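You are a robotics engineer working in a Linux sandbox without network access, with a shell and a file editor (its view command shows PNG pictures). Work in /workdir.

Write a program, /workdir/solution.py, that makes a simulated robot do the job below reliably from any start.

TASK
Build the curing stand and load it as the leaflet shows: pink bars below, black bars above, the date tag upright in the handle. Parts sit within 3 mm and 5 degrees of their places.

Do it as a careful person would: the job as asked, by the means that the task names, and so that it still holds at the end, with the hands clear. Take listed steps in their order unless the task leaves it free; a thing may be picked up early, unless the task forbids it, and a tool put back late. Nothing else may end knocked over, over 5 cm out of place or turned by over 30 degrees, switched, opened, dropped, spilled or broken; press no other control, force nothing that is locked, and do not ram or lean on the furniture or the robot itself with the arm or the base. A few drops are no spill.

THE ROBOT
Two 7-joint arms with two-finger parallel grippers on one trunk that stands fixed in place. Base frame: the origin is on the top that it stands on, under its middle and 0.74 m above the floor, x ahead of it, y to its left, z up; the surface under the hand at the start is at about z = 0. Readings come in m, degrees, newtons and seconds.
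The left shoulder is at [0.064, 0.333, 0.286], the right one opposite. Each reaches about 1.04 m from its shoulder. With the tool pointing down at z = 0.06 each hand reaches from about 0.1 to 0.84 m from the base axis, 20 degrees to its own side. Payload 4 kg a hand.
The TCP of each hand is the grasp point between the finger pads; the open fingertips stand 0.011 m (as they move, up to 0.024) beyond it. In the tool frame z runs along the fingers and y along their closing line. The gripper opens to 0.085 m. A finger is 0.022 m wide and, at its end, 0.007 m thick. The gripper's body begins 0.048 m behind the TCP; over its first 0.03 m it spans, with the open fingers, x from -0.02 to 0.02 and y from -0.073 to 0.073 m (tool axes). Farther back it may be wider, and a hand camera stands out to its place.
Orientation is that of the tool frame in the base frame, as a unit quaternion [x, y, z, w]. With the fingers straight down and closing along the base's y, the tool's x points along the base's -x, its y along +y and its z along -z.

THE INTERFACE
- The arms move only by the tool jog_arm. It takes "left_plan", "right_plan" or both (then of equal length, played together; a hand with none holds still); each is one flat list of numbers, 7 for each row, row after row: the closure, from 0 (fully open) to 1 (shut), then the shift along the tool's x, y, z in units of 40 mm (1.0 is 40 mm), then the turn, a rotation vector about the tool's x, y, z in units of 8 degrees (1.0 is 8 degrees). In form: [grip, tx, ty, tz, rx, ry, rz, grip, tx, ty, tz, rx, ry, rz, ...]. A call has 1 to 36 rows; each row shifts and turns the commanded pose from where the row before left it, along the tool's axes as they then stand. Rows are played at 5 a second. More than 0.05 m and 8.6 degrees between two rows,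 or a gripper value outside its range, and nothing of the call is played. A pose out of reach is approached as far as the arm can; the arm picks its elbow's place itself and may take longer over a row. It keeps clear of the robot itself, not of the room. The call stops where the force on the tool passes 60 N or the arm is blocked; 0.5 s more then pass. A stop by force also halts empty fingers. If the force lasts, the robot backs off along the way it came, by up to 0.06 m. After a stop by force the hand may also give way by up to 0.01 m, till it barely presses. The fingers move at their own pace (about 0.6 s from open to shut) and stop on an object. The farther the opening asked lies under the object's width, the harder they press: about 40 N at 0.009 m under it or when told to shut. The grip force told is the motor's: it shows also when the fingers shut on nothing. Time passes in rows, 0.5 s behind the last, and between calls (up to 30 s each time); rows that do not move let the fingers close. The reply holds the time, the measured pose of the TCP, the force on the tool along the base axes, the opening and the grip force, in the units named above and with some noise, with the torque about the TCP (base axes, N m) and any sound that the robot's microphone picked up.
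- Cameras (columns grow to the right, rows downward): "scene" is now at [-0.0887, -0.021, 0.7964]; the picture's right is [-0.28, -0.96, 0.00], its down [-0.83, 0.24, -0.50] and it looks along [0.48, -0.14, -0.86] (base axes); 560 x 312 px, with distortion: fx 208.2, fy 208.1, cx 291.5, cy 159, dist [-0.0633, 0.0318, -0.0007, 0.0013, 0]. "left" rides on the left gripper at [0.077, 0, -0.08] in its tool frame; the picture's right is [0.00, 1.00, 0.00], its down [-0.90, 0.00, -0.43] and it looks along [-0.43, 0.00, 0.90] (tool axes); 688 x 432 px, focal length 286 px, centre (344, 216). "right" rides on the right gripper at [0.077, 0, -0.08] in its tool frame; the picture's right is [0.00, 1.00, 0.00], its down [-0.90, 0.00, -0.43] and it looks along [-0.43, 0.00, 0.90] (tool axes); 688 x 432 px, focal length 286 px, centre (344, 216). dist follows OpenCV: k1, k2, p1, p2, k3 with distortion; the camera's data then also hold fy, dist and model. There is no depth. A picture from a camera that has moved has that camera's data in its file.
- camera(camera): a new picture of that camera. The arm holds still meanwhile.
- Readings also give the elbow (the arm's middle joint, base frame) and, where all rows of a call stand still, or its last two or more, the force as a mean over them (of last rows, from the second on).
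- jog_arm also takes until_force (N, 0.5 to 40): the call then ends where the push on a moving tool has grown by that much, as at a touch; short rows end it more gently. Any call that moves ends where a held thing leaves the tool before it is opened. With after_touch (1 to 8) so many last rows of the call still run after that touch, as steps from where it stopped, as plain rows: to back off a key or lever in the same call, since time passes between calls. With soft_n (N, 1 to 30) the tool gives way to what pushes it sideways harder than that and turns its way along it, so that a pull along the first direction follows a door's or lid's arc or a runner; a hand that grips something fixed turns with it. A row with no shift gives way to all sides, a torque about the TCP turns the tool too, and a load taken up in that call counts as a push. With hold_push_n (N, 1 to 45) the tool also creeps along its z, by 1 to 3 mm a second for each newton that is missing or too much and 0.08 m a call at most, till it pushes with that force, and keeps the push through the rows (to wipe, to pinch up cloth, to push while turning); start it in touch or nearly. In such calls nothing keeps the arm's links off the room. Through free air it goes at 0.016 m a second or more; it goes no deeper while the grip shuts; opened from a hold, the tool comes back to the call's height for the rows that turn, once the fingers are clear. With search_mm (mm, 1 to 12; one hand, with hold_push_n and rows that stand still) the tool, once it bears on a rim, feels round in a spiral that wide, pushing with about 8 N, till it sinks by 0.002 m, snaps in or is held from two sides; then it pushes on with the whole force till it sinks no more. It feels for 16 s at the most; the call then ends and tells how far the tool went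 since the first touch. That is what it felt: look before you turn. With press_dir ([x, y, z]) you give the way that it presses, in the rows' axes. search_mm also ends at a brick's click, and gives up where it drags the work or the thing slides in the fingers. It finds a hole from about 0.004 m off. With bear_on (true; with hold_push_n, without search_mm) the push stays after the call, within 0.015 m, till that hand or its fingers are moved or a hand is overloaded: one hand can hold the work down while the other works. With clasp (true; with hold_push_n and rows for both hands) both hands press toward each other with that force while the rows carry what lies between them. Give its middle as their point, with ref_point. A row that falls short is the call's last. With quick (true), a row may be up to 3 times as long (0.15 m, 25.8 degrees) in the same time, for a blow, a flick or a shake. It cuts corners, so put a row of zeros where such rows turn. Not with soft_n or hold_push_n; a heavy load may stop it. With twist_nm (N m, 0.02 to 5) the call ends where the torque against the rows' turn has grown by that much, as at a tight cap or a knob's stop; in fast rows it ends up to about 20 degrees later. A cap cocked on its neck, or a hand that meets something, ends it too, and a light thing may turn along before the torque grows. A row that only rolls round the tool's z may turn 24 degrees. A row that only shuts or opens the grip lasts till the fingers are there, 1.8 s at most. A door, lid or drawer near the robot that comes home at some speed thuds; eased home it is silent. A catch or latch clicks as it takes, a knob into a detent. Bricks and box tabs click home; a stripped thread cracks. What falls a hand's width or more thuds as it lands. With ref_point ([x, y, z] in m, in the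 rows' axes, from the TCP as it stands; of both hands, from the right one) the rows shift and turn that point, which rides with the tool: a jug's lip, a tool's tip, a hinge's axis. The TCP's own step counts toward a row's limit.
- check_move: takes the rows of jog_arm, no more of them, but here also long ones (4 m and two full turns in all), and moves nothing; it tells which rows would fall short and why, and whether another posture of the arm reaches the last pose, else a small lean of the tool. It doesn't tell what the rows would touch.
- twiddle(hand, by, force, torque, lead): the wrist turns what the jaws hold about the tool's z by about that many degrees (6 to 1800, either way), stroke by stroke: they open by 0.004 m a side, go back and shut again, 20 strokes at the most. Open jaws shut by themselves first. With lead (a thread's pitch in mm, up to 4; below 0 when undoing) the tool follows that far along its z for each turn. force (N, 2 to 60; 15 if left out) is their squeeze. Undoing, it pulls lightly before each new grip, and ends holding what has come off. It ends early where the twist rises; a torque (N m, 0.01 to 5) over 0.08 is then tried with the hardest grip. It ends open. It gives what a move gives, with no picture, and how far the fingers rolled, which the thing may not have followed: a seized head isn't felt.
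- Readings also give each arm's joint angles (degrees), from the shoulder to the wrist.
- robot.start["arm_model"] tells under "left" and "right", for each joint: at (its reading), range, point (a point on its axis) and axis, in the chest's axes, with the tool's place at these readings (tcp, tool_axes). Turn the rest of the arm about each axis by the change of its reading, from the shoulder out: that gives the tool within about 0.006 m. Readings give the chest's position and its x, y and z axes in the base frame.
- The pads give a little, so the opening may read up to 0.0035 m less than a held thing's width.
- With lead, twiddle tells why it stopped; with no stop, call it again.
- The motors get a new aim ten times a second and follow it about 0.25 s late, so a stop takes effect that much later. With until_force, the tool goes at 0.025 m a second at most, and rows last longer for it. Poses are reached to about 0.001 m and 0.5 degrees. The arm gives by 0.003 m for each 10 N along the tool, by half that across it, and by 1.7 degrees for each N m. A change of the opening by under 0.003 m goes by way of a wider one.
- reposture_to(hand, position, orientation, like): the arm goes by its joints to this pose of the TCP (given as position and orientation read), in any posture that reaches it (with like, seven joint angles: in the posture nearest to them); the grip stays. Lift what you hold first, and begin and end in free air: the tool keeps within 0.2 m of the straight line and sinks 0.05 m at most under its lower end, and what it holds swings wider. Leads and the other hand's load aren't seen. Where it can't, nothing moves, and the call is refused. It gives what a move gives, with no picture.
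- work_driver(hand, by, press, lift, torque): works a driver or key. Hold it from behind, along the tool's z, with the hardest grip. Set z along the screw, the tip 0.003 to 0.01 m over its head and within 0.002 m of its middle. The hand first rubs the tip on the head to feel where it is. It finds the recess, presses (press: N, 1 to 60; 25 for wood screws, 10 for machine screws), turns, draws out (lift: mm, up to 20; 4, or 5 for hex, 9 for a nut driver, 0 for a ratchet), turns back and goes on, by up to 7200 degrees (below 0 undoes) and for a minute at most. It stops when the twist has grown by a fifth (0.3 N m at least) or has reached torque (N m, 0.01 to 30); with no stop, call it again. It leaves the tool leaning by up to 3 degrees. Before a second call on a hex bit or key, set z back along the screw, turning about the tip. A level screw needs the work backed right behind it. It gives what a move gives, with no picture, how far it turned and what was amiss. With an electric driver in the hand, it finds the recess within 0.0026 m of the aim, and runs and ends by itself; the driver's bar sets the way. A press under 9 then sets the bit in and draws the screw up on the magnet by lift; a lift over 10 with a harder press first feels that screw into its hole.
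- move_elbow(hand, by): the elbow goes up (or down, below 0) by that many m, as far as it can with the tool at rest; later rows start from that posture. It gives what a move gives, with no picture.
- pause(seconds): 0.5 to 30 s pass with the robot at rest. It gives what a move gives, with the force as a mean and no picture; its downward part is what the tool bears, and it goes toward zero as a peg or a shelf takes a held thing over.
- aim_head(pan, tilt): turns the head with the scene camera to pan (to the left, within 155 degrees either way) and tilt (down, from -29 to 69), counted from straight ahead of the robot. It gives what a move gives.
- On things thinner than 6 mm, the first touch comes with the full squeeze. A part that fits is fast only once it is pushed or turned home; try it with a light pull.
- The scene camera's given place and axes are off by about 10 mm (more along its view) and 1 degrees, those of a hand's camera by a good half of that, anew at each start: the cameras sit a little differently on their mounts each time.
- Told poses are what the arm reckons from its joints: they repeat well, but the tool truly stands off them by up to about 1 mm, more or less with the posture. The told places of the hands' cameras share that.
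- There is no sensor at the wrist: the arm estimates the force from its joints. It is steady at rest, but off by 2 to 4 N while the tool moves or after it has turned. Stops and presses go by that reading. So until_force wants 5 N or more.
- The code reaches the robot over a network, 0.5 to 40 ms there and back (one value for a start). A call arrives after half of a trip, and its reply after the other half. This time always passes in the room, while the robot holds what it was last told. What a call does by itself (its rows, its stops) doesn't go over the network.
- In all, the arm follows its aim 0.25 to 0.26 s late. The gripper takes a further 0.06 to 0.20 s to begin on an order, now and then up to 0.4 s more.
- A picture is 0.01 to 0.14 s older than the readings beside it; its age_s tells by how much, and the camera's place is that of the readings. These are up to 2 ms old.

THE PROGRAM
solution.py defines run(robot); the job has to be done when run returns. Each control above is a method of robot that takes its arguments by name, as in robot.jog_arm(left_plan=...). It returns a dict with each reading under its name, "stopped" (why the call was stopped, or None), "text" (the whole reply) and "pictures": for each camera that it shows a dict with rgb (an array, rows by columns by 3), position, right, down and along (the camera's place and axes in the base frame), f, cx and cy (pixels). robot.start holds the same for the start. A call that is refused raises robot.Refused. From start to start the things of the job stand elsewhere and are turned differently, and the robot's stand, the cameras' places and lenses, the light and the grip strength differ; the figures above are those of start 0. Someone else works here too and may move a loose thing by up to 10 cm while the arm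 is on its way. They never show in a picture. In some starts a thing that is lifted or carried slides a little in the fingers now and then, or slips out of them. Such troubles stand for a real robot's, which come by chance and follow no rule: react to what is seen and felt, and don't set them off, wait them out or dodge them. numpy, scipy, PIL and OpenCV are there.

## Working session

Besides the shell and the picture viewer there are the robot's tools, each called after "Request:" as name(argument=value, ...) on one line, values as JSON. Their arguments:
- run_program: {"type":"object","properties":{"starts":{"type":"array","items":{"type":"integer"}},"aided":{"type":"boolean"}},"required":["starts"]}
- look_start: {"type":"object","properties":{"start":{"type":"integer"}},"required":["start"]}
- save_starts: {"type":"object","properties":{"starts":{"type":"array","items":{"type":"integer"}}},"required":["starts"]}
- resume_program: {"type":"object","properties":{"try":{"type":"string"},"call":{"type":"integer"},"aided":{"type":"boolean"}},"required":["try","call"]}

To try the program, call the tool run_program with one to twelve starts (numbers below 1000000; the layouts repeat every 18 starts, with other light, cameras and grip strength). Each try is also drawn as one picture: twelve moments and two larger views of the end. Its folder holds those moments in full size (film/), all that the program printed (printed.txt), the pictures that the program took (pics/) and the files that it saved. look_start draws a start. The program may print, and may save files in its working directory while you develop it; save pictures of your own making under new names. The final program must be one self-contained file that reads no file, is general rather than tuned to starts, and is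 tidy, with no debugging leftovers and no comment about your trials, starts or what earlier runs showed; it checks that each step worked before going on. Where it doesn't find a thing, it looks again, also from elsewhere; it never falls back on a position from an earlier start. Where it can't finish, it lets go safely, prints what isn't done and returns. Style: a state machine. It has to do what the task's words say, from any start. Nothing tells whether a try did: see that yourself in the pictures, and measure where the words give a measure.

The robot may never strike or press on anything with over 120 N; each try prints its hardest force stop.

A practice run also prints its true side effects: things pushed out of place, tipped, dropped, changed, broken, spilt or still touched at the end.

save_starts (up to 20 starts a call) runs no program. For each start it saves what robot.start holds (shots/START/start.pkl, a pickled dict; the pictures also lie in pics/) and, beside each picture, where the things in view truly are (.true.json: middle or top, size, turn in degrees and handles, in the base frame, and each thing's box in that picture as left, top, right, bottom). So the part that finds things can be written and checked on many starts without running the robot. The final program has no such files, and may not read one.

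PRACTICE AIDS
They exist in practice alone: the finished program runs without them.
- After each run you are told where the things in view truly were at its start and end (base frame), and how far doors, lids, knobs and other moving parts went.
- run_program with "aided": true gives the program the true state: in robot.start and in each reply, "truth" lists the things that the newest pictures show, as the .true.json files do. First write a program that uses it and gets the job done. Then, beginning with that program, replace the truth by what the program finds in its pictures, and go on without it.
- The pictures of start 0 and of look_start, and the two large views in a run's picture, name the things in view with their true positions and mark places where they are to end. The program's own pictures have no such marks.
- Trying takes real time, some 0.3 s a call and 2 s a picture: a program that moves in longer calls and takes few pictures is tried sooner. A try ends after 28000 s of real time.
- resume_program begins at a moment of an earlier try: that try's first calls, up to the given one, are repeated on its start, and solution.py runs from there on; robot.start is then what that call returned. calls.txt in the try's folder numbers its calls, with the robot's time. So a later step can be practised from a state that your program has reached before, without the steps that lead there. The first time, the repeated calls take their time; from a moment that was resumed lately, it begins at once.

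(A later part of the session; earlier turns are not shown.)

```bash
cd /workdir; cat src/01_head.py src/02_hand.py src/03_view.py
```

```text
"""Build the soap curing stand and load it in the order of the leaflet.

Pink bars go into the lower deck, then the four posts, the upper deck, the black bars and
last the date tag.  Parts are found and measured by fitting their edges to the pictures.
Lengths are in metres, angles in radians, poses are 4 x 4 matrices in the base frame.
"""
from collections import Counter
from dataclasses import dataclass, field, replace
from enum import Enum, auto
from functools import cached_property, lru_cache
from itertools import product

import cv2
import numpy as np
from numpy.linalg import inv, norm
from scipy.optimize import least_squares
from scipy.spatial.transform import Rotation

DEG = np.pi / 180
UP = np.array([0.0, 0.0, 1.0])

# The kit.  A deck's frame lies in the middle of its top face, with x across and y along it.
DECK_HALF = (0.058, 0.150)
LOWER_TOP, LOWER_THICK, UPPER_THICK = 0.033, 0.024, 0.012
POCKET_HALF, POCKET_DEPTH = (0.0387, 0.0151), 0.006
POCKETS = (-0.095, -0.045, 0.045, 0.095)
HOLE_RADIUS = 0.005
HOLES = tuple(product((0.043, -0.043), (0.135, -0.135)))
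HANDLE_HALF, HANDLE_TOP = (0.0305, 0.007), 0.040
SLOT_HALF, SLOT_DEPTH = (0.0262, 0.0028), 0.012
BAR_HALF = np.array([0.0375, 0.014, 0.0415])
WAVE_LENGTH, WAVE_HEIGHT = 0.025, 0.0047
POST_RADIUS, POST_BODY, PEG_RADIUS, PEG_LENGTH = 0.009, 0.100, 0.0048, 0.016
TAG_HALF, STRIPE_FOOT = np.array([0.025, 0.002, 0.0225]), 0.018
# Rounded edges make these parts look a little smaller than they are.
BAR_ROUNDING, TAG_ROUNDING = (0.0003, 0.0002, 0.0001), (0.0004, 0.0, 0.0)

# The board and what is around it, in the site frame: on the table, under the lower deck.
BOARD_MIDDLE, BOARD_HALF, BOARD_TOP = (-0.075, 0.0), (0.150, 0.425), 0.009
POST_RACKS, POST_RACK_HALF, RACK_TOP = ((-0.120, 0.2475), (-0.120, -0.2475)), (0.020, 0.055), 0.027
POST_PITCH = 0.065
TAG_RACK, TAG_RACK_HALF, TAG_RACK_FLOOR = (-0.192, -0.247), (0.012, 0.031), 0.013
TAG_RACK_TOP, CRADLE_TOP = 0.027, 0.021
TABLE_X, TABLE_Y = (-0.48, 0.29), (-0.60, 0.60)
LEAFLET_FOOT, LEAFLET_LEAN, LEAFLET_HALF_WIDTH, LEAFLET_TOP = 0.094, 0.132, 0.211, 0.265
ROBOT_COLUMNS = (((0.0, 0.0), (0.05, 0.05), 0, 0.14), ((-0.08, 0.0), (0.06, 0.06), 0, 1.0),
                 ((0.06, 0.33), (0.05, 0.05), 0, 0.36), ((0.06, -0.33), (0.05, 0.05), 0, 0.36))


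class Setback(Exception):
    """A step did not work out; the state machine looks again and retries."""


# ------------------------------------------------------------------------------- geometry

def make_pose(axes=np.eye(3), origin=(0, 0, 0)):
    pose = np.eye(4)
    pose[:3, :3], pose[:3, 3] = axes, origin
    return pose


def shift(x=0.0, y=0.0, z=0.0):
    return make_pose(origin=(x, y, z))


def turn(x=0.0, y=0.0, z=0.0):
    """The pose that turns by a rotation vector."""
    return make_pose(cv2.Rodrigues(np.array([x, y, z], float))[0])


def nudge(pose, step, axes=np.eye(3)):
    """Shift and turn a pose about its own origin; the six numbers count along `axes`."""
    return make_pose(turn(*(axes @ step[3:]))[:3, :3] @ pose[:3, :3], pose[:3, 3] + axes @ step[:3])


def step_between(start, end):
    """The shift and rotation vector, along the base axes, that lead from one pose to another."""
    rotation = Rotation.from_matrix(end[:3, :3] @ start[:3, :3].T).as_rotvec()
    return np.r_[end[:3, 3] - start[:3, 3], rotation]


def gap(first, second):
    """Distance and angle between two poses."""
    step = step_between(first, second)
    return norm(step[:3]), norm(step[3:])


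def place(pose, points):
    """Points carried by a pose, or by each of a stack of poses."""
    return points @ np.swapaxes(pose[..., :3, :3], -1, -2) + pose[..., None, :3, 3]


def unit(vectors):
    return vectors / np.maximum(norm(vectors, axis=-1, keepdims=True), 1e-12)


def wrap(angle):
    return (angle + np.pi) % (2 * np.pi) - np.pi


def heading(pose):
    """The direction of a pose's x axis, seen from above."""
    return np.arctan2(pose[1, 0], pose[0, 0])


def grid(*axes):
    return np.stack(np.meshgrid(*axes, indexing="ij"), -1).reshape(-1, len(axes))


def span(low, high, step):
    return np.linspace(low, high, int(np.ceil((high - low) / step - 1e-9)) + 1)


def box(low, high):
    """The eight corners of a box."""
    return grid(*zip(low, high))


def slab(middle, half, bottom, top):
    return box((middle[0] - half[0], middle[1] - half[1], bottom),
               (middle[0] + half[0], middle[1] + half[1], top))


def skin(corners, step):
    """Points all over the faces of a solid with eight corners, ordered as `box` gives them."""
    cube = corners.reshape(2, 2, 2, 3)
    counts = [int(np.ceil(norm(np.diff(cube, axis=k), axis=-1).max() / step)) + 1 for k in range(3)]
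    shares = grid(*[np.linspace(0, 1, count) for count in counts])
    shares = shares[((shares == 0) | (shares == 1)).any(1)]
    weights = np.stack([1 - shares, shares], -1)
    return np.einsum("ni,nj,nk,ijkd->nd", weights[:, 0], weights[:, 1], weights[:, 2], cube)


def carry(pose, solids):
    return list(place(pose, solids.reshape(-1, 3)).reshape(-1, 8, 3))


def overlap(points, solids):
    """The share of the points that lie inside one of the boxes."""
    corners = np.array(solids)
    local = (points - corners[:, :1]) @ inv(corners[:, (4, 2, 1)] - corners[:, :1])
    return (np.abs(local - 0.5) < 0.5).all(-1).any(0).mean()


# ------------------------------------------------------------------------------- the hand

FULL_OPENING = 0.085
TOOL_DOWN = turn(x=np.pi)
CAMERA_TILT = 25.5 * DEG
CAMERA_MOUNT = shift(0.077, 0, -0.08) @ turn(y=-CAMERA_TILT) @ turn(z=np.pi / 2)


def tip_reach(opening):
    """How far the fingertips stand beyond the TCP; they swing forward as they close."""
    return np.sqrt(0.0575 ** 2 - (opening / 2 - 0.0057) ** 2) - 0.033


def finger_solids(opening):
    """Pads, knuckles and links of both fingers in the tool frame, eight corners each."""
    tip, inner = tip_reach(opening), opening / 2
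    sections = (
        (0.011, (inner, inner + 0.007, tip), (inner, inner + 0.007, tip - 0.006)),
        (0.011, (inner, inner + 0.012, tip - 0.006), (inner, inner + 0.013, tip - 0.038)),
        (0.014, (inner, inner + 0.014, tip - 0.038), (inner, inner + 0.031, tip - 0.047)),
        (0.014, (inner, inner + 0.031, tip - 0.047), (0.008, 0.069, -0.078)),
        (0.020, (inner, inner + 0.014, tip - 0.043), (0.007, 0.022, -0.082)),
    )
    return [np.array([(x, side * ends[k], ends[2]) for x in (-half, half) for k in (0, 1)
                      for ends in (near, far)])
            for side in (1, -1) for half, near, far in sections]


@lru_cache(maxsize=None)
def hand_points(opening):
    """Points on the fingers, the body, the camera and the wrist, in the tool frame."""
    points = [skin(solid, 0.006 if k % 5 < 3 else 0.011) for k, solid in enumerate(finger_solids(opening))]
    body = (((-0.020, -0.070, -0.096), (0.020, 0.070, -0.078)), ((-0.020, -0.024, -0.080), (0.020, 0.024, -0.049)),
            ((-0.058, -0.024, -0.122), (-0.030, 0.024, -0.081)), ((0.058, -0.020, -0.118), (0.098, 0.020, -0.078)),
            ((0.030, -0.050, -0.170), (0.088, 0.050, -0.124)))
    points += [skin(box(*ends), 0.013) for ends in body]
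    angle, depth = grid(span(0, 2 * np.pi, 0.3), span(0.095, 0.35, 0.015)).T
    radius = np.interp(depth, (0.13, 0.16, 0.25, 0.28), (0.04, 0.047, 0.047, 0.07))
    points.append(np.c_[radius * np.cos(angle), radius * np.sin(angle), -depth])
    return np.vstack(points)


def empty_hand():
    """Points on a hand that may open and shut on its way."""
    shut = hand_points(0.012)
    return np.vstack([hand_points(FULL_OPENING), shut[shut[:, 2] > -0.02]])


def full_hand(shape, width, held):
    """Points on a hand and on the part that it holds at a pose in the tool frame."""
    return np.vstack([hand_points(width), place(held, shape.points)])


def hand_in_place(tools, opening):
    """The hand's points for tool poses; all but the pads are lowered a little, for safety."""
    points = hand_points(opening)
    return place(tools, points) - 0.004 * (points[:, 2:] < -0.02) * UP


# ------------------------------------------------------------------------------- pictures

def camera_pose(picture):
    axes = np.c_[picture["right"], picture["down"], picture["along"]]
    return make_pose(Rotation.from_matrix(axes).as_matrix(), picture["position"])


class View:
    """One picture, the pose of its camera and the pixels that the fingers leave free."""

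    def __init__(self, picture, pose, tool=None, opening=FULL_OPENING):
        self.picture, self.pose, self.tool, self.opening = picture, pose, tool, opening
        self.focal = np.array([picture["f"], picture.get("fy", picture["f"])])
        self.centre = np.array([picture["cx"], picture["cy"]])
        self.distortion = picture.get("dist")
        self.image = cv2.GaussianBlur(np.asarray(picture["rgb"], np.float32), (0, 0), 0.7)
        self.free = np.zeros(self.image.shape[:2], np.uint8)
        self.free[3:-3, 3:-3] = 1
        if tool is not None:
            for solid in finger_solids(opening):
                self.paint(self.free, place(tool, solid), 0, grow=4)
        self.maps = {}

    def remounted(self, mount):
        return View(self.picture, self.tool @ mount, self.tool, self.opening)

    def project(self, points):
        """Pixels of points in the base frame; those not in front fall outside the picture."""
        local = (points - self.pose[:3, 3]) @ self.pose[:3, :3]
        flat = np.clip(local[..., :2] / np.maximum(local[..., 2:], 1e-4), -4, 4)
        if self.distortion is not None:
            k1, k2, p1, p2, k3 = self.distortion
            x, y = flat[..., 0], flat[..., 1]
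            r2 = x * x + y * y
            radial = 1 + r2 * (k1 + r2 * (k2 + r2 * k3))
            flat = np.stack([x * radial + 2 * p1 * x * y + p2 * (r2 + 2 * x * x),
                             y * radial + 2 * p2 * x * y + p1 * (r2 + 2 * y * y)], -1)
        return flat * self.focal + self.centre

    def paint(self, canvas, corners, value, grow=0):
        """Fill the outline of a convex solid, grown by some pixels."""
        hull = cv2.convexHull(np.round(self.project(corners)).astype(np.int32))
        cv2.fillConvexPoly(canvas, hull, value)
        if grow:
            cv2.polylines(canvas, [hull], True, value, 2 * grow)

    @staticmethod
    def read(canvas, pixels):
        """Values at the nearest pixels; beyond the picture, those of its rim."""
        columns = np.clip(pixels[..., 0] + 0.5, 0, canvas.shape[1] - 1).astype(np.intp)
        rows = np.clip(pixels[..., 1] + 0.5, 0, canvas.shape[0] - 1).astype(np.intp)
        return canvas[rows, columns]

    def profiles(self, pixels, normals, radius, falling):
        """From 0 to 1, how much of an edge there is at each half pixel along the normals."""
        if "slopes" not in self.maps:
            self.maps["slopes"] = [cv2.Sobel(self.image, -1, dx, 1 - dx, scale=0.125) for dx in (1, 0)]
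        spots = (pixels[:, None] + np.arange(-2 * radius, 2 * radius + 1)[:, None] / 2 * normals[:, None]).astype(np.float32)
        dx, dy = (cv2.remap(slope, spots, None, cv2.INTER_CUBIC) for slope in self.maps["slopes"])
        nx, ny = normals.T.astype(np.float32)[..., None, None]
        across, along = dx * nx + dy * ny, dy * nx - dx * ny
        power = np.einsum("nsc,nsc->ns", across, across)
        size = power / np.sqrt(power + np.einsum("nsc,nsc->ns", along, along) + 1e-6)
        if falling:
            size *= across[..., 0] < 0
        size = np.maximum(size - 0.8 * cv2.blur(size, (15, 1), borderType=cv2.BORDER_REPLICATE), 0)
        level = cv2.blur(cv2.remap(self.image[..., 1], spots, None, cv2.INTER_NEAREST), (4 * radius + 1, 1)).mean(1, keepdims=True)
        return size / (size + 0.5 + 0.02 * level)

    def colours(self):
        """Log red/green, log green/blue and log brightness, with the colour cast taken out."""
        if "colours" not in self.maps:
            logs = np.log(cv2.GaussianBlur(self.image, (0, 0), 0.8) + 6)
            chroma = logs[..., :2] - logs[..., 1:]
            lit = (logs[..., 1] > 3.8) & (logs.max(-1) < 5.5)
            samples = chroma[lit & (self.free > 0)][::7]
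            grey = np.zeros(2)
            for width in (0.3, 0.15, 0.08):
                weights = np.exp(-0.5 * ((samples - grey) ** 2).sum(1) / width ** 2) + 1e-9
                weights *= 1 + 3 * (samples[:, 0] > 0.3 * samples[:, 1] - 0.04)
                grey = weights @ samples / weights.sum()
            self.maps["colours"] = np.dstack([chroma - grey, logs.mean(-1)]).astype(np.float32)
        return self.maps["colours"]

    def likeness(self, colour):
        """From 0 to 1, how well each pixel shows a colour; glossy black can look any grey."""
        if colour not in self.maps:
            red, yellow, light = np.moveaxis(self.colours(), -1, 0)
            if colour == "pink":
                level = np.minimum((red - 0.08) / 0.1, (0.55 * red - yellow) / 0.08)
            elif colour == "wood":
                level = np.minimum((yellow - 0.12) / 0.12, (yellow - 0.55 * red) / 0.08)
            elif colour == "pale":
                level = np.maximum(self.likeness("wood"), np.minimum((light - 5.1) / 0.2, (0.12 - red) / 0.06))
            elif colour == "green":
                level = (-red - 0.04) / 0.08
            else:
                darkness = np.median(light) - light
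                level = np.maximum(1 - self.likeness("wood") - self.likeness("green"), (darkness - 0.4) / 0.5)
                level = (np.minimum(level, 1) - self.likeness("pink")) * np.clip(0.45 + 0.7 * darkness, 0.45, 1)
            self.maps[colour] = np.clip(level, 0, 1).astype(np.float32)
        return self.maps[colour]

    def edge_plan(self, points):
        """For a level grid of points: the edges' direction as a doubled angle, and a weight."""
        pixels = self.project(points).astype(np.float32)
        weight = cv2.erode(self.read(self.free, pixels), np.ones((3, 3))).astype(np.float32)
        plan = np.log(cv2.remap(self.image, pixels, None, cv2.INTER_LINEAR) + 20)
        dx, dy = (cv2.Sobel(plan, -1, k, 1 - k, scale=0.125) for k in (0, 1))
        xx, yy, xy = (np.einsum("ijc,ijc->ij", a, b) for a, b in ((dx, dx), (dy, dy), (dx, dy)))
        scale = weight / (xx + yy + 0.05 ** 2)
        return np.dstack([(xx - yy) * scale, 2 * xy * scale, weight])

    def colour_plan(self, points, colour):
        """For a grid of points: how well each shows a colour, and a weight."""
        pixels = self.project(points)
        weight = self.read(self.free, pixels).astype(np.float32)
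        return np.dstack([self.read(self.likeness(colour), pixels) * weight, weight])


def find_site(view):
    """The rough site frame from an overview: wooden deck and racks on the green board."""
    cell = 0.005
    xs, ys = span(-0.2, 1.0, cell), span(-0.9, 0.9, cell)
    pixels = view.project(np.c_[grid(xs, ys), np.full(len(xs) * len(ys), 0.02)])
    wood, green = ((view.read(view.likeness(colour), pixels) * view.read(view.free, pixels)).reshape(len(xs), -1)
                   for colour in ("wood", "green"))
    offsets = span(-0.5, 0.5, cell)
    best = (-np.inf, None)
    for yaw in span(-60 * DEG, 60 * DEG, 2 * DEG):
        local = grid(offsets, offsets) @ turn(z=yaw)[:2, :2]

        def patch(middle, half, grow=0.0):
            inside = (np.abs(local - middle) <= np.add(half, grow)).all(1)
            return inside.reshape(len(offsets), -1).astype(np.float32)

        def contrast(middle, half, rim):
            inside, around = patch(middle, half), patch(middle, half, rim) - patch(middle, half)
            return inside / inside.sum() - around / around.sum()

        wooden = contrast((0, 0), DECK_HALF, 0.02) + sum(0.3 * contrast(rack, POST_RACK_HALF, 0.015)
                                                         for rack in POST_RACKS)
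        score = (cv2.filter2D(wood, -1, wooden, borderType=cv2.BORDER_CONSTANT)
                 + cv2.filter2D(green, -1, contrast(BOARD_MIDDLE, BOARD_HALF, 0.04), borderType=cv2.BORDER_CONSTANT))
        row, column = np.unravel_index(score.argmax(), score.shape)
        if score[row, column] > best[0]:
            best = (score[row, column], shift(xs[row], ys[column]) @ turn(z=yaw))
    return best
```

```bash
cd /workdir; cat src/04_fit.py; cat dev/t_plan.py
```

```text
# ------------------------------------------------------------------------------- outlines
# An outline has one row for each edge point: the point and the normals of the two faces there.

def edge(start, end, first, second, step=0.005):
    count = max(2, round(norm(np.subtract(end, start)) / step))
    points = start + (np.arange(count)[:, None] + 0.5) / count * np.subtract(end, start)
    return np.stack(np.broadcast_arrays(points, np.array(first, float), np.array(second, float)), 1)


def rectangle(middle, half, height, face=1, walls=1, step=0.005):
    """The edges round a level face that looks up or down; the walls look outward or inward."""
    edges = []
    for axis, side in product((0, 1), (1, -1)):
        out, along = side * np.eye(3)[axis], np.eye(3)[1 - axis]
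        centre = np.r_[middle, height] + half[axis] * out
        edges.append(edge(centre - half[1 - axis] * along, centre + half[1 - axis] * along,
                          face * UP, walls * out, step))
    return np.vstack(edges)


def circle(middle, radius, height, face=1, walls=1, count=14):
    angles = np.arange(count) * 2 * np.pi / count
    out = np.c_[np.cos(angles), np.sin(angles), 0 * angles]
    return np.stack(np.broadcast_arrays(np.r_[middle, height] + radius * out, face * UP, walls * out), 1)


def uprights(half, bottom, top, step=0.005):
    """The four upright edges of a box."""
    return np.vstack([edge((x * half[0], y * half[1], bottom), (x * half[0], y * half[1], top),
                           (x, 0, 0), (0, y, 0), step) for x, y in product((1, -1), repeat=2)])


def rounded(edges, half, rounding):
    outline = np.vstack(edges)
    outline[:, 0] *= 1 - rounding / half
    return outline


def bar_outline():
    x = span(-BAR_HALF[0] + 0.002, BAR_HALF[0] - 0.002, 0.003)
    phase = 2 * np.pi * x / WAVE_LENGTH
    z = BAR_HALF[2] - WAVE_HEIGHT * (1 - np.cos(phase)) / 2
    tops = unit(np.c_[np.pi * WAVE_HEIGHT / WAVE_LENGTH * np.sin(phase), 0 * x, 1 + 0 * x])
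    trough = BAR_HALF[2] - WAVE_HEIGHT
    edges = [rectangle((0, 0), BAR_HALF, -BAR_HALF[2], face=-1, step=0.004), uprights(BAR_HALF, -BAR_HALF[2], trough)]
    for side in (1, -1):
        edges.append(np.stack(np.broadcast_arrays(np.c_[x, side * BAR_HALF[1] + 0 * x, z], tops, (0, side, 0)), 1))
        edges.append(edge((side * BAR_HALF[0], -BAR_HALF[1], trough), (side * BAR_HALF[0], BAR_HALF[1], trough),
                          UP, (side, 0, 0), 0.004))
    return rounded(edges, BAR_HALF, BAR_ROUNDING)


def tag_outline():
    """The tag's edges, and the foot of the stripe that is printed along the top of both faces."""
    edges = [rectangle((0, 0), TAG_HALF, face * TAG_HALF[2], face, step=0.002) for face in (1, -1)]
    edges += [edge((-TAG_HALF[0], side * TAG_HALF[1], STRIPE_FOOT), (TAG_HALF[0], side * TAG_HALF[1], STRIPE_FOOT),
                   (0, side, 0), (0, side, 0.01), 0.002) for side in (1, -1)]
    return rounded([*edges, uprights(TAG_HALF, -TAG_HALF[2], TAG_HALF[2], 0.002)], TAG_HALF, TAG_ROUNDING)


def post_outline(eye):
    """The rims and flanks that a post shows to a camera at `eye` in its own frame."""
    toward = unit(eye * (1, 1, 0))
    shoulder, tip = POST_BODY / 2, POST_BODY / 2 + PEG_LENGTH
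    edges = [circle((0, 0), POST_RADIUS, face * shoulder, face, count=32) for face in (1, -1)]
    edges += [circle((0, 0), PEG_RADIUS - 0.0012, face * tip, face, count=10) for face in (1, -1)]
    for side, (radius, low, high, step) in product((1, -1), ((POST_RADIUS, -shoulder, shoulder, 0.004),
                                                             (PEG_RADIUS, shoulder, tip - 0.002, 0.002),
                                                             (PEG_RADIUS, 0.002 - tip, -shoulder, 0.002))):
        out = turn(z=side * np.arccos(min(0.9, radius / norm(eye[:2]))))[:3, :3] @ toward
        edges.append(edge(radius * out + low * UP, radius * out + high * UP, toward, out, step))
    outline = np.vstack(edges)
    rays = outline[:, :1] + np.linspace(0.002, 0.04, 12)[:, None] * unit(eye - outline[:, :1])
    radii = np.select([np.abs(rays[..., 2]) < shoulder, np.abs(rays[..., 2]) < tip], [POST_RADIUS, PEG_RADIUS])
    return outline[(norm(rays[..., :2], axis=-1) > radii - 0.0002).all(1)]


def deck_outline(upper):
    rim = rectangle((0, 0), DECK_HALF, 0)
    edges = [circle(hole, HOLE_RADIUS, 0, walls=-1) for hole in HOLES]
    edges += [rectangle((0, y), POCKET_HALF, 0, walls=-1) for y in POCKETS]
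    if upper:
        return np.vstack([rim, *edges, rectangle((0, 0), HANDLE_HALF, HANDLE_TOP, step=0.003),
                          rectangle((0, 0), SLOT_HALF, HANDLE_TOP, walls=-1, step=0.003)])
    beside_cradle = (np.abs(rim[:, 0, :2]) < (0.04, 0.105)).any(1)
    return np.vstack([rim[~beside_cradle], *edges])


def leaflet_outline():
    """The rim of the leaflet's front; its frame lies in the middle of its foot."""
    top, side = np.array([LEAFLET_LEAN, 0, LEAFLET_TOP]), np.array([0, LEAFLET_HALF_WIDTH, 0])
    front = unit(np.cross(top, side))
    return np.vstack([edge(-side, side, front, -unit(top), 0.02), edge(top - side, top + side, front, unit(top), 0.02),
                      edge(side, top + side, front, unit(side)), edge(-side, top - side, front, -unit(side))])


# ------------------------------------------------------------------------------- fitting

def hidden(eye, points, solids):
    """Which points lie behind one of the boxes, as seen from `eye`."""
    if not len(solids):
        return np.zeros(len(points), bool)
    corners = np.array(solids)
    to_cube = inv(corners[:, (4, 2, 1)] - corners[:, :1])
    start = (eye - corners[:, :1]) @ to_cube
    ray = (points - eye) @ to_cube + 1e-12
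    near, far = -start / ray, (1 - start) / ray
    enter, leave = np.minimum(near, far).max(-1), np.maximum(near, far).min(-1)
    return ((enter < leave) & (leave > 0) & (enter < 1 - 0.002 / norm(points - eye, axis=1))).any(0)


def trace(shape, pose, axes, view, solids):
    """The visible edge points' pixels and normals, and how a step of the pose moves them."""
    eye = view.pose[:3, 3]
    own_eye = (eye - pose[:3, 3]) @ pose[:3, :3]
    outline = shape.outline(own_eye)
    facing = np.einsum("nkd,nd->nk", outline[:, 1:], unit(own_eye - outline[:, 0]))
    outline = outline[(facing[:, 0] if shape.bright_top else facing.max(1)) > 0.08]
    points = place(pose, outline[:, 0])
    pixels = view.project(points)
    seen = view.read(view.free, pixels) > 0
    seen[seen] = ~hidden(eye, points[seen], [*solids, *place(pose, shape.screens[:, None]).reshape(-1, 8, 3)])
    outline, points, pixels = outline[seen], points[seen], pixels[seen]
    across = np.cross(points - eye, np.cross(outline[:, 1], outline[:, 2]) @ pose[:3, :3].T)
    across *= np.sign((across * (outline[:, 2] @ pose[:3, :3].T)).sum(1) + 1e-15)[:, None]
    flat = across @ view.pose[:3, :2]
    depth = (points - eye) @ view.pose[:3, 2]
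    slope = across * (view.focal[0] / (depth * norm(flat, axis=1) + 1e-15))[:, None]
    return pixels, unit(flat), np.c_[slope @ axes, np.cross(points - pose[:3, 3], slope) @ axes]


def survey_edges(shape, pose, axes, views, solids, spread):
    """Edge strength on both sides of every edge point in all views, in half pixels."""
    traces = [(view, *trace(shape, pose, axes, view, solids)) for view in views]
    slopes = np.vstack([slope for *_, slope in traces])
    if len(slopes) < 12:
        return None
    radius = int(np.clip(2.5 * np.percentile(norm(slopes * spread, axis=1), 80) + 4, 4, 60))
    return slopes, np.vstack([view.profiles(pixels, normals, radius, shape.bright_top)
                              for view, pixels, normals, _ in traces if len(pixels)])


@dataclass
class Fit:
    pose: np.ndarray
    support: float = 0.0
    count: int = 0
    sigma: np.ndarray = field(default_factory=lambda: np.ones(6))


SAMPLES = np.r_[np.zeros((1, 6)), np.random.default_rng(0).normal(size=(500, 6))]


def fit(shape, guess, spread, views, solids=(), axes=np.eye(3), scales=(1, 0.45, 0.2)):
    """The pose near a guess at which the outline lies on edges in the views.

    `spread` is the guess's uncertainty: three shifts and three turns, along `axes`.  The best
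    of many sampled steps is taken at ever finer scales; it then competes with the guess itself.
    """
    pose, spread, drift = guess, np.array(spread, float), np.zeros(6)
    for scale in scales:
        edges = survey_edges(shape, pose, axes, views, solids, scale * spread)
        if edges is None:
            break
        slopes, strength = edges
        width, steps = strength.shape[1], SAMPLES * spread * scale
        strength = cv2.GaussianBlur(strength, (0, 1), width / 28)
        offsets = np.clip(2 * steps.astype(np.float32) @ slopes.T.astype(np.float32) + width / 2, 0, width - 1)
        scores = strength.ravel()[offsets.astype(np.int32) + width * np.arange(len(slopes), dtype=np.int32)].mean(1)
        step = steps[np.argmax(scores * np.exp(-0.008 * (((drift + steps) / spread) ** 2).sum(1)))]
        pose, drift = nudge(pose, step, axes), drift + step
    starts = [(pose, drift), (guess, np.zeros(6))] if drift.any() else [(pose, drift)]
    return best_of(polish(shape, *start, spread, views, solids, axes) for start in starts)


def best_of(fits):
    return max(fits, key=lambda found: found.support)


def polish(shape, pose, drift, spread, views, solids, axes):
    """Least squares on the nearest edges, from a pose that lies `drift` away from the guess."""
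    for tolerance in (1.5, 0.9, 0.6, 0.5):
        edges = survey_edges(shape, pose, axes, views, solids, np.zeros(6))
        if edges is None:
            return Fit(pose)
        slopes, strength = edges
        offsets, peaks = nearest_peaks(strength, tolerance)
        step = np.zeros(6)
        for _ in range(4):
            weights = peaks / (1 + ((offsets - slopes @ step) / tolerance) ** 2) ** 2
            normal = (slopes.T * weights) @ slopes + np.diag(4 / spread ** 2)
            step = np.linalg.solve(normal, (slopes.T * weights) @ offsets - 4 * drift / spread ** 2)
        pose, drift = nudge(pose, step, axes), drift + step
    support = np.mean(peaks * np.exp(-0.5 * ((offsets - slopes @ step) / 0.8) ** 2))
    return Fit(pose, support, len(slopes), 2 * np.sqrt(np.diag(inv(normal))))


def nearest_peaks(strength, tolerance):
    """Offset in pixels and height of each profile's best peak near its middle."""
    offsets = (np.arange(1, strength.shape[1] - 1) - strength.shape[1] // 2) / 2
    left, middle, right = strength[:, :-2], strength[:, 1:-1], strength[:, 2:]
    heights = middle * ((middle >= left) & (middle > right))
    best = np.argmax(heights * np.exp(-0.5 * (offsets / (1.5 * tolerance)) ** 2), 1)
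    left, middle, right, heights = (values[np.arange(len(best)), best] for values in (left, middle, right, heights))
    return offsets[best] + np.clip(0.25 * (left - right) / np.minimum(left - 2 * middle + right, -1e-6), -0.25, 0.25), heights


exec(open('/workdir/dev/off.py').read())
def true_world(s,flip=0):
    T=truth(s);d=[t for t in T if t['name']=='lower deck'][0]['centre']
    w=World(shift(d[0],d[1]))
    for t in T:
        sh={'rose soap':PINK_BAR,'charcoal soap':BLACK_BAR,'upper deck':UPPER_DECK,'post':POST,'date tag':TAG}.get(t['name'])
        if not sh: continue
        P=shift(*t['centre'])@turn(z=t['yaw']*DEG)
        if sh is UPPER_DECK: P=P@turn(z=np.pi/2)@shift(z=-0.014)
        elif t['tilt']>45: P=P@turn(z=flip*np.pi)@turn(x=np.pi/2)
        w.settle([p for p in w.lost() if p.shape is sh][0],P)
    return w
if __name__=='__main__':
  for s in (range(18) if len(sys.argv)<2 else map(int,sys.argv[1:])):
   for flip in ((0,1) if any(t['tilt']>45 for t in truth(s)) else (0,)):
    w=true_world(s,flip);arms=fake_arms(s);out=[];t0=time.time()
    if w.lost(): print('lost',[p.shape.name for p in w.lost()])
    while w.empty_seats():
        sh=w.empty_seats()[0].shape;best=None
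        for stages in range(3):
            for p in [p for p in w.known() if p.shape is sh and not p.seat]:
                pl=Planner(w,arms,p,Counter())
                m=pl.plan(p.pose,pl.variants([q for q in w.empty_seats() if q.shape is sh]),stages)
                if m and (not best or m.cost<best[0].cost): best=(m,p)
            if best: break
        if not best: out.append('FAIL '+sh.name);break
        m,p=best;w.settle(p,m.seat.pose)
        out.append('%s%s%.1f%s%s'%(sh.name[:2],m.arm.side[0].upper(),m.cost,'' if m.grasp.lean==0 else '/%d'%round(m.grasp.lean/DEG),('w' if m.grasp.width>0.05 else '')+'*'*stages))
    print(s,flip,'%.0fs'%(time.time()-t0),*out,flush=True)
```

```bash
cd /workdir; cat src/05_parts.py
```

```text
# ------------------------------------------------------------------------------- the parts

@dataclass(eq=False)
class Grasp:
    """The tool's pose in a part's frame; `lean` is its angle off the part's upright axis."""
    tool: np.ndarray
    width: float
    lean: float
    cost: float


def grasps(width, spin, reach, leans, cost=0.0, offsets=(0.0,), backs=(0.0,), middle=0.0):
    """Grasps across `width`: the TCP lies on an ellipse, shifted sideways and drawn back."""
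    return [Grasp(turn(z=spin) @ shift(reach[0] * np.sin(lean), 0, middle + reach[1] * np.cos(lean)) @ turn(y=lean)
                  @ shift(offset, 0, back) @ TOOL_DOWN, width, abs(lean),
                  cost + 1.5 * min(abs(lean), 0.8) + 25 * abs(offset) + 60 * back)
            for lean in DEG * np.unique([leans, np.negative(leans)]) for back in backs
            for offset in (offsets if abs(lean) < 35 * DEG else (0.0,))]


@dataclass(eq=False)
class Shape:
    """A kind of part.

    `rests` lists how it can lie about: the half size and the height of the outline that it
    shows from above, and the poses over the ground that have this outline.  `steepest` is the
    greatest lean of a grasp with which it is put into its seat, and `push` the force for that.
    """
    name: str
    colour: str
    outline: object
    solids: np.ndarray
    rests: tuple = ()
    grasps: tuple = ()
    steepest: float = 31 * DEG
    push: float = 8.0
    symmetries: tuple = (np.eye(4), turn(z=np.pi))
    bright_top: bool = False

    def __post_init__(self):
        self.grasps = [grasp for grasp in self.grasps
                       if not overlap(place(grasp.tool, hand_points(grasp.width + 0.002)), 1.02 * self.solids)]

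    @property
    def screens(self):
        return self.solids[1:] if self.bright_top else self.solids[:0]

    @cached_property
    def points(self):
        return np.vstack([skin(solid, 0.008) for solid in self.solids])

    @cached_property
    def core(self):
        return skin(0.7 * self.solids[0] + 0.3 * self.solids[0].mean(0), 0.012)


def fixed(outline):
    return lambda eye: outline


def lying_flat(half):
    return ((half[0] + half[2]) / 2,) * 2, 2 * half[1], [
        shift(z=half[1]) @ turn(z=k * np.pi / 2) @ turn(x=np.pi / 2) for k in range(4)]


def bar_shape(colour):
    standing = [shift(z=BAR_HALF[2]), shift(z=BAR_HALF[2]) @ turn(x=np.pi),
                shift(z=BAR_HALF[0]) @ turn(y=np.pi / 2), shift(z=BAR_HALF[0]) @ turn(y=-np.pi / 2)]
    return Shape(
        f"{colour} bar", colour, fixed(bar_outline()), np.array([box(-BAR_HALF, BAR_HALF)]),
        ((BAR_HALF[:2], 2 * BAR_HALF[2] - WAVE_HEIGHT / 2, standing), lying_flat(BAR_HALF)),
        grasps(2 * BAR_HALF[1], 0, (0.028, 0.0345), (0, 15, 30, 45, 60, 90, 120, 135, 180),
               offsets=np.arange(-4, 5) * 0.006, backs=(0, 0.008))
        + grasps(2 * BAR_HALF[0], np.pi / 2, (0.010, 0.025), (0, 15, 30, 180), cost=1.0, backs=(0, 0.004))
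        + [grasp for middle in (0.012, 0.0, 0.022, -0.012, 0.031, -0.022, -0.031) for grasp in grasps(
            2 * BAR_HALF[0], np.pi / 2, (0.010, 0), (45, 60, 75, 90, 105, 120, 135),
            cost=1.0 + 20 * abs(middle - 0.012), backs=(0.002,), middle=middle)])


POST_HALF = POST_BODY / 2 + PEG_LENGTH
PINK_BAR, BLACK_BAR = bar_shape("pink"), bar_shape("black")
POST = Shape(
    "post", "wood", post_outline,
    np.array([slab((0, 0), (POST_RADIUS,) * 2, -POST_BODY / 2, POST_BODY / 2),
              slab((0, 0), (PEG_RADIUS,) * 2, -POST_HALF, POST_HALF)]),
    (((POST_BODY / 2, POST_RADIUS), POST_RADIUS, [shift(z=POST_RADIUS) @ turn(y=np.pi / 2)]),),
    grasps(2 * POST_RADIUS, 0, (0, 0), (0, 10, 20, 30, 40), middle=0.042)
    + grasps(2 * POST_RADIUS, 0, (0, 0), (45, 60, 75, 90), middle=0.025, backs=(0.018, 0.021, 0.024)),
    steepest=91 * DEG, push=14.0,
    symmetries=tuple(turn(x=end) @ turn(z=k * np.pi / 6) for end in (0, np.pi) for k in range(12)))
TAG = Shape(
    "date tag", "pale", fixed(tag_outline()), np.array([box(-TAG_HALF, TAG_HALF)]), (lying_flat(TAG_HALF),),
    grasps(2 * TAG_HALF[0], np.pi / 2, (0.011, 0.011), (0, 15, 30, 45, 60), middle=0.0125, backs=(0, 0.004)))
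LOWER_DECK = Shape(
    "lower deck", "wood", fixed(deck_outline(False)), np.array([slab((0, 0), DECK_HALF, -LOWER_THICK, 0)]),
    bright_top=True)
UPPER_DECK = Shape(
    "upper deck", "pale", fixed(deck_outline(True)),
    np.array([slab((0, 0), DECK_HALF, -UPPER_THICK, 0), slab((0, 0), HANDLE_HALF, 0, HANDLE_TOP)]),
    ((DECK_HALF, UPPER_THICK, [shift(z=UPPER_THICK)]),),
    grasps(2 * HANDLE_HALF[1], 0, (0.02, 0.0), (0, 15, 30), middle=0.032), push=14.0, bright_top=True)
LEAFLET = Shape(
    "leaflet", "pale", fixed(leaflet_outline()),
    np.array([box((k / 20 * LEAFLET_LEAN, -LEAFLET_HALF_WIDTH, 0), (0.2, LEAFLET_HALF_WIDTH, (k + 1) / 20 * LEAFLET_TOP))
              for k in range(20)]))


def fixture_solids(site, leaflet):
    """Board, cradle, racks, leaflet and wall, and the robot's own columns."""
    solids = [slab(BOARD_MIDDLE, BOARD_HALF, 0, BOARD_TOP), slab((0, 0), DECK_HALF, 0, LOWER_TOP),
              slab((0, 0), np.add(DECK_HALF, 0.012), 0, CRADLE_TOP), slab(TAG_RACK, TAG_RACK_HALF, 0, TAG_RACK_TOP),
              box((TABLE_X[1], -1, 0), (TABLE_X[1] + 0.3, 1, 1))]
    solids += [slab(rack, POST_RACK_HALF, 0, RACK_TOP) for rack in POST_RACKS]
    return carry(site, np.array(solids)) + carry(leaflet, LEAFLET.solids) + [slab(*column) for column in ROBOT_COLUMNS]


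def calibrate(views, site):
    """The camera's mount and the site frame that make all views of the lower deck agree."""
    guess, spread = site @ shift(z=LOWER_TOP), (0.012, 0.012, 0.004, 0.015, 0.015, 0.03)
    scales = (1, 0.6, 0.35, 0.2, 0.1)
    guess = best_of(fit(LOWER_DECK, guess @ shift(*offset), spread, views[:1], scales=scales)
                    for offset in product((-0.02, 0, 0.02), repeat=2)).pose
    marks = LOWER_DECK.outline(UP)[::5, 0]
    sightings = []
    for view in views:
        found = fit(LOWER_DECK, guess, spread, [view], scales=scales)
        if found.support > 0.65 and found.count > 110:
            pixels = view.project(place(found.pose, marks))
            seen = view.read(view.free, pixels) > 0
            sightings.append((view, marks[seen], pixels[seen]))
    if len(sightings) < 3:
        raise Setback("the lower deck does not show well enough")

    def unpack(x):
        return CAMERA_MOUNT @ nudge(np.eye(4), x[:6]), shift(x[6], x[7]) @ turn(z=x[8])

    def misses(x):
        mount, frame = unpack(x)
        return np.concatenate([100 * x[:6], *[
            (view.project(place(view.pose @ inv(view.tool @ mount) @ frame @ shift(z=LOWER_TOP), points)) - pixels).ravel()
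            for view, points, pixels in sightings]])

    result = least_squares(misses, np.r_[np.zeros(6), guess[:2, 3], heading(guess)], x_scale=0.01, loss="soft_l1")
    if np.median(np.abs(result.fun)) > 1.0:
        raise Setback("the views of the lower deck do not agree")
    return unpack(result.x)


def propose(shape, views, ground, low, high):
    """Likely poses of a part between two corners, best first: level outlines of its size and colour."""
    cell = 0.002
    xs, ys = np.arange(low[0], high[0], cell), np.arange(low[1], high[1], cell)
    floor = np.c_[grid(xs, ys), ground.height(grid(xs, ys), 0.01)].reshape(len(xs), -1, 3)
    proposals = []
    for half, height, poses in shape.rests:
        edges = sum(view.edge_plan(floor + height * UP) for view in views)
        edges = cv2.GaussianBlur(edges, (0, 0), 1.2)[::2, ::2]
        cosine, sine = np.moveaxis(edges[..., :2] / (edges[..., 2:] + 0.15), -1, 0)
        colours = sum(view.colour_plan(floor[::2, ::2] + min(height, 0.025) * UP, shape.colour) for view in views)
        colour = colours[..., 0] / (colours[..., 1] + 0.15)
        reach = int(norm(half) / cell / 2) + 2
        offsets = 2 * cell * np.arange(-reach, reach + 1)
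        yaws = np.arange(0, np.pi / (2 if half[0] == half[1] else 1), 0.005 / max(half))
        scores = []
        for yaw in yaws:
            local = (grid(offsets, offsets) @ turn(z=yaw)[:2, :2]).reshape(len(offsets), -1, 2)
            within = np.abs(local) < half
            inside = within.all(-1) / within.all(-1).sum()
            aligned = np.cos(2 * yaw) * cosine + np.sin(2 * yaw) * sine
            outline = 1.0
            for axis, side in product((0, 1), (1, -1)):
                line = np.exp(-0.5 * ((local[..., axis] - side * half[axis]) / 0.0025) ** 2) * within[..., 1 - axis]
                response = cv2.filter2D(aligned, -1, (1 - 2 * axis) * line / line.sum())
                outline *= (np.maximum(response, 0) + 0.02) ** (0.5 * half[1 - axis] / sum(half))
            waves = np.maximum(cv2.filter2D(aligned, -1, inside), 0) if height > BAR_HALF[2] else 0
            scores.append((outline + 0.7 * waves) * cv2.filter2D(colour, -1, inside))
        best, turns = np.max(scores, 0), np.argmax(scores, 0)
        best *= floor[::2, ::2, 2] < 0.16
        for row, column in zip(*np.nonzero((best == cv2.dilate(best, np.ones((7, 7)))) & (best > 0.02))):
            base = shift(*floor[2 * row, 2 * column]) @ turn(z=yaws[turns[row, column]])
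            proposals.append((best[row, column], [base @ pose for pose in poses]))
    return sorted(proposals, key=lambda proposal: -proposal[0])


def visible_share(shape, pose, view, solids):
    points = place(pose, shape.points[::3])
    return np.mean((view.read(view.free, view.project(points)) > 0) & ~hidden(view.pose[:3, 3], points, solids))


def colour_share(shape, pose, views, solids):
    """How much of a part's visible inside has its colour."""
    points = place(pose, shape.core)
    shares = [np.zeros(1)]
    for view in facing(views, pose[:3, 3]):
        pixels = view.project(points)
        seen = (view.read(view.free, pixels) > 0) & ~hidden(view.pose[:3, 3], points, solids)
        shares.append(view.read(view.likeness(shape.colour), pixels[seen]))
    return np.concatenate(shares).mean()


def facing(views, point, count=6):
    """The nearest of the views that have a point in the picture."""
    views = [view for view in views if view.read(view.free, view.project(point))]
    return sorted(views, key=lambda view: norm(view.pose[:3, 3] - point))[:count]


def measure(shape, guesses, spread, views, solids):
    """The best fit from several guesses, in the views that show the place best."""
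    views = facing(views, guesses[0][:3, 3])
    return best_of(fit(shape, guess, spread, views, solids) for guess in guesses) if views else Fit(guesses[0])


# ------------------------------------------------------------------------------- the world

SURE, DOUBTFUL = 0.52, 0.40
ROUGH, CLOSE = (0.005, 0.005, 0.004, 0.06, 0.06, 0.1), (0.003, 0.003, 0.0015, 0.02, 0.02, 0.04)
IN_HAND, DECK_PLAY = (0.004, 0.0004, 0.004, 0.008, 0.07, 0.008), (0.0015, 0.0015, 0.001, 0.004, 0.004, 0.008)


@dataclass(eq=False)
class Part:
    """A part, where it was last seen, and the seat of the stand that it sits in."""
    shape: Shape
    pose: np.ndarray
    lost: bool = True
    seat: object = None


@dataclass(eq=False)
class Seat:
    """A place for a part, in the frame of a deck; the part sinks `depth` into it."""
    shape: Shape
    host: Part
    offset: np.ndarray
    depth: float

    @property
    def pose(self):
        return self.host.pose @ self.offset

    def miss(self, pose):
        """Distance and angle by which a part at this pose is off the seat."""
        if self.shape is POST:
            return norm(pose[:3, 3] - self.pose[:3, 3]), np.arccos(min(1.0, abs(pose[:3, 2] @ self.pose[:3, 2])))
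        return min((gap(pose @ symmetry, self.pose) for symmetry in self.shape.symmetries), key=lambda miss: miss[1])

    def holds(self, pose, within=0.0029):
        """Whether a part sits right.  The tag can lean in its slot, which shows best at its top."""
        distance, angle = self.miss(pose)
        leaning = self.shape is TAG and abs((inv(self.pose) @ pose @ shift(z=TAG_HALF[2]))[1, 3]) > 0.6 * within
        return distance < within and angle < 3 * DEG and not leaning


class World:
    """What is known of the fixture and the parts."""

    def __init__(self, site, views=()):
        self.site, self.leaflet = site, site @ shift(LEAFLET_FOOT)
        if views:
            found = best_of(fit(LEAFLET, self.leaflet @ shift(y=y), (0.004, 0.01, 0.001, 0.003, 0.003, 0.02), views)
                            for y in (0, 0.025, -0.025))
            self.leaflet = found.pose if found.support > 0.3 else self.leaflet
        self.fixtures = fixture_solids(site, self.leaflet)
        self.lower, self.upper = Part(LOWER_DECK, site @ shift(z=LOWER_TOP), False), Part(UPPER_DECK, site)
        self.parts = [self.upper, *[Part(shape, site) for shape in (TAG, *4 * (POST, PINK_BAR, BLACK_BAR))]]
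        lower, upper, sunk = self.lower, self.upper, BAR_HALF[2] - POCKET_DEPTH
        self.seats = [
            *[Seat(PINK_BAR, lower, shift(0, y, sunk), POCKET_DEPTH) for y in POCKETS],
            *[Seat(POST, lower, shift(*hole, POST_BODY / 2), PEG_LENGTH) for hole in HOLES],
            Seat(UPPER_DECK, lower, shift(z=POST_BODY + UPPER_THICK), PEG_LENGTH),
            *[Seat(BLACK_BAR, upper, shift(0, y, sunk), POCKET_DEPTH) for y in POCKETS],
            Seat(TAG, upper, shift(z=HANDLE_TOP - SLOT_DEPTH + TAG_HALF[2]), SLOT_DEPTH)]
        self.racks = [
            *[Seat(POST, lower, shift(x, y + side * POST_PITCH / 2, RACK_TOP + POST_BODY / 2 - LOWER_TOP), PEG_LENGTH)
              for x, y in POST_RACKS for side in (1, -1)],
            Seat(TAG, lower, shift(*TAG_RACK, TAG_RACK_FLOOR + TAG_HALF[2] - LOWER_TOP) @ turn(z=np.pi / 2),
                 TAG_RACK_TOP - TAG_RACK_FLOOR)]
        corners = place(site, box((TABLE_X[0], TABLE_Y[0], 0), (TABLE_X[1], TABLE_Y[1], 0)))
        self.table = corners.min(0), corners.max(0)

    def known(self, without=()):
        return [part for part in self.parts if not part.lost and part not in without]

    def part_solids(self, without=()):
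        return [solid for part in self.known(without) for solid in carry(part.pose, part.shape.solids)]

    def solids(self, without=()):
        return self.fixtures + self.part_solids(without)

    def screens(self, part, without=()):
        """The solids that may hide a part's edges."""
        return (self.part_solids if part is self.lower else self.solids)([part, *without])

    def lost(self):
        return [part for part in self.parts if part.lost]

    def empty_seats(self):
        return [seat for seat in self.seats if all(part.seat is not seat for part in self.parts)]

    def next_seats(self):
        """The empty seats of the step that is due."""
        return [seat for seat in self.empty_seats() if seat.shape is self.empty_seats()[0].shape]

    def settle(self, part, pose):
        """Note where a part was seen, and whether it sits in a seat whose turn has come."""
        part.pose, part.lost, part.seat = pose, False, None
        seats = [seat for seat in self.empty_seats() if seat.shape is part.shape
                 and (seat.host is self.lower or self.upper.seat)]
        part.seat = next((seat for seat in seats if seat.holds(pose)), None)

    def locate(self, views, around=None, within=0.2):
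        """Look for the lost parts: in the racks and seats, then anywhere (or around a point)."""
        low, high = self.table
        if around is not None:
            low, high = np.maximum(low, around - within), np.minimum(high, around + within)
        for shape in (UPPER_DECK, POST, TAG, PINK_BAR, BLACK_BAR):
            wanted = [part for part in self.lost() if part.shape is shape]
            for guesses, spread in self.candidates(shape, views, low, high) if wanted else ():
                solids = self.solids()
                if overlap(place(guesses[0], shape.core), solids) > 0.4:
                    continue
                found = measure(shape, guesses, spread, views, solids)
                if spread is ROUGH or shape in (PINK_BAR, BLACK_BAR):
                    found.support *= min(1.0, colour_share(shape, found.pose, views, solids) / 0.4)
                if found.support > SURE and found.count > 25 and overlap(place(found.pose, shape.core), solids) < 0.3:
                    part = min(wanted, key=lambda part: norm(part.pose[:3, 3] - found.pose[:3, 3]))
                    self.settle(part, found.pose)
                    wanted.remove(part)
                if not wanted:
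                    break

    def candidates(self, shape, views, low, high):
        for seat in self.racks + self.empty_seats():
            if seat.shape is shape and not seat.host.lost and (seat.host is self.lower or self.upper.seat):
                if shape is not UPPER_DECK or sum(part.shape is POST and bool(part.seat) for part in self.parts) == 4:
                    yield [seat.pose], CLOSE
        plate = [] if self.upper.lost else carry(self.upper.pose, UPPER_DECK.solids[:1])
        for _, guesses in propose(shape, views, Relief(self.fixtures[:2] + plate), low, high)[:24]:
            yield guesses, ROUGH

    def on_stand(self, part):
        return (np.abs((inv(self.site) @ part.pose)[:2, 3]) < DECK_HALF).all()

    def uncovered(self, parts):
        """Those of the parts that are not shut in under the upper deck, nor that deck under its load."""
        loaded = any(self.on_stand(part) and part.pose[2, 3] > self.upper.pose[2, 3] for part in self.parts)
        return [part for part in parts if not (self.upper.seat and part.seat and part.seat.host is self.lower)
                or (part is self.upper and not loaded)]

    def showing(self, part, views, share):
        """The near views in which at least this share of a part can be seen."""
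        solids = self.screens(part)
        return [view for view in facing(views, part.pose[:3, 3]) if norm(part.pose[:3, 3] - view.pose[:3, 3]) < 0.5
                and visible_share(part.shape, part.pose, view, solids) > share]

    def refresh(self, views, parts):
        """Check those of the parts that new pictures show well, and follow the ones that have moved."""
        for part in self.uncovered(parts):
            showing = self.showing(part, views, 0.6)
            if showing and not (part is self.upper and part.seat):
                found = measure(part.shape, [part.pose], CLOSE, showing, self.screens(part))
                if found.support < DOUBTFUL:
                    part.lost, part.seat = True, None
                elif found.support > SURE and gap(found.pose, part.pose)[0] > 0.004:
                    self.settle(part, found.pose)

    def audit(self, views):
        """Measure the decks and all that is on the stand anew; a part may have caught on a rim."""
        for deck in (self.lower, self.upper):
            found = fit(deck.shape, deck.pose, DECK_PLAY, facing(views, deck.pose[:3, 3]), self.screens(deck))
            if found.support > SURE and not (deck is self.lower and self.upper.seat):
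                deck.pose = found.pose
        for part in self.uncovered(self.known()):
            if self.on_stand(part):
                tilts = [part.pose @ turn(y=angle) for angle in (0, 5 * DEG, -5 * DEG)]
                found = measure(part.shape, tilts, ROUGH, views, self.screens(part))
                part.lost, part.seat = True, None
                if found.support > DOUBTFUL:
                    self.settle(part, found.pose)
```

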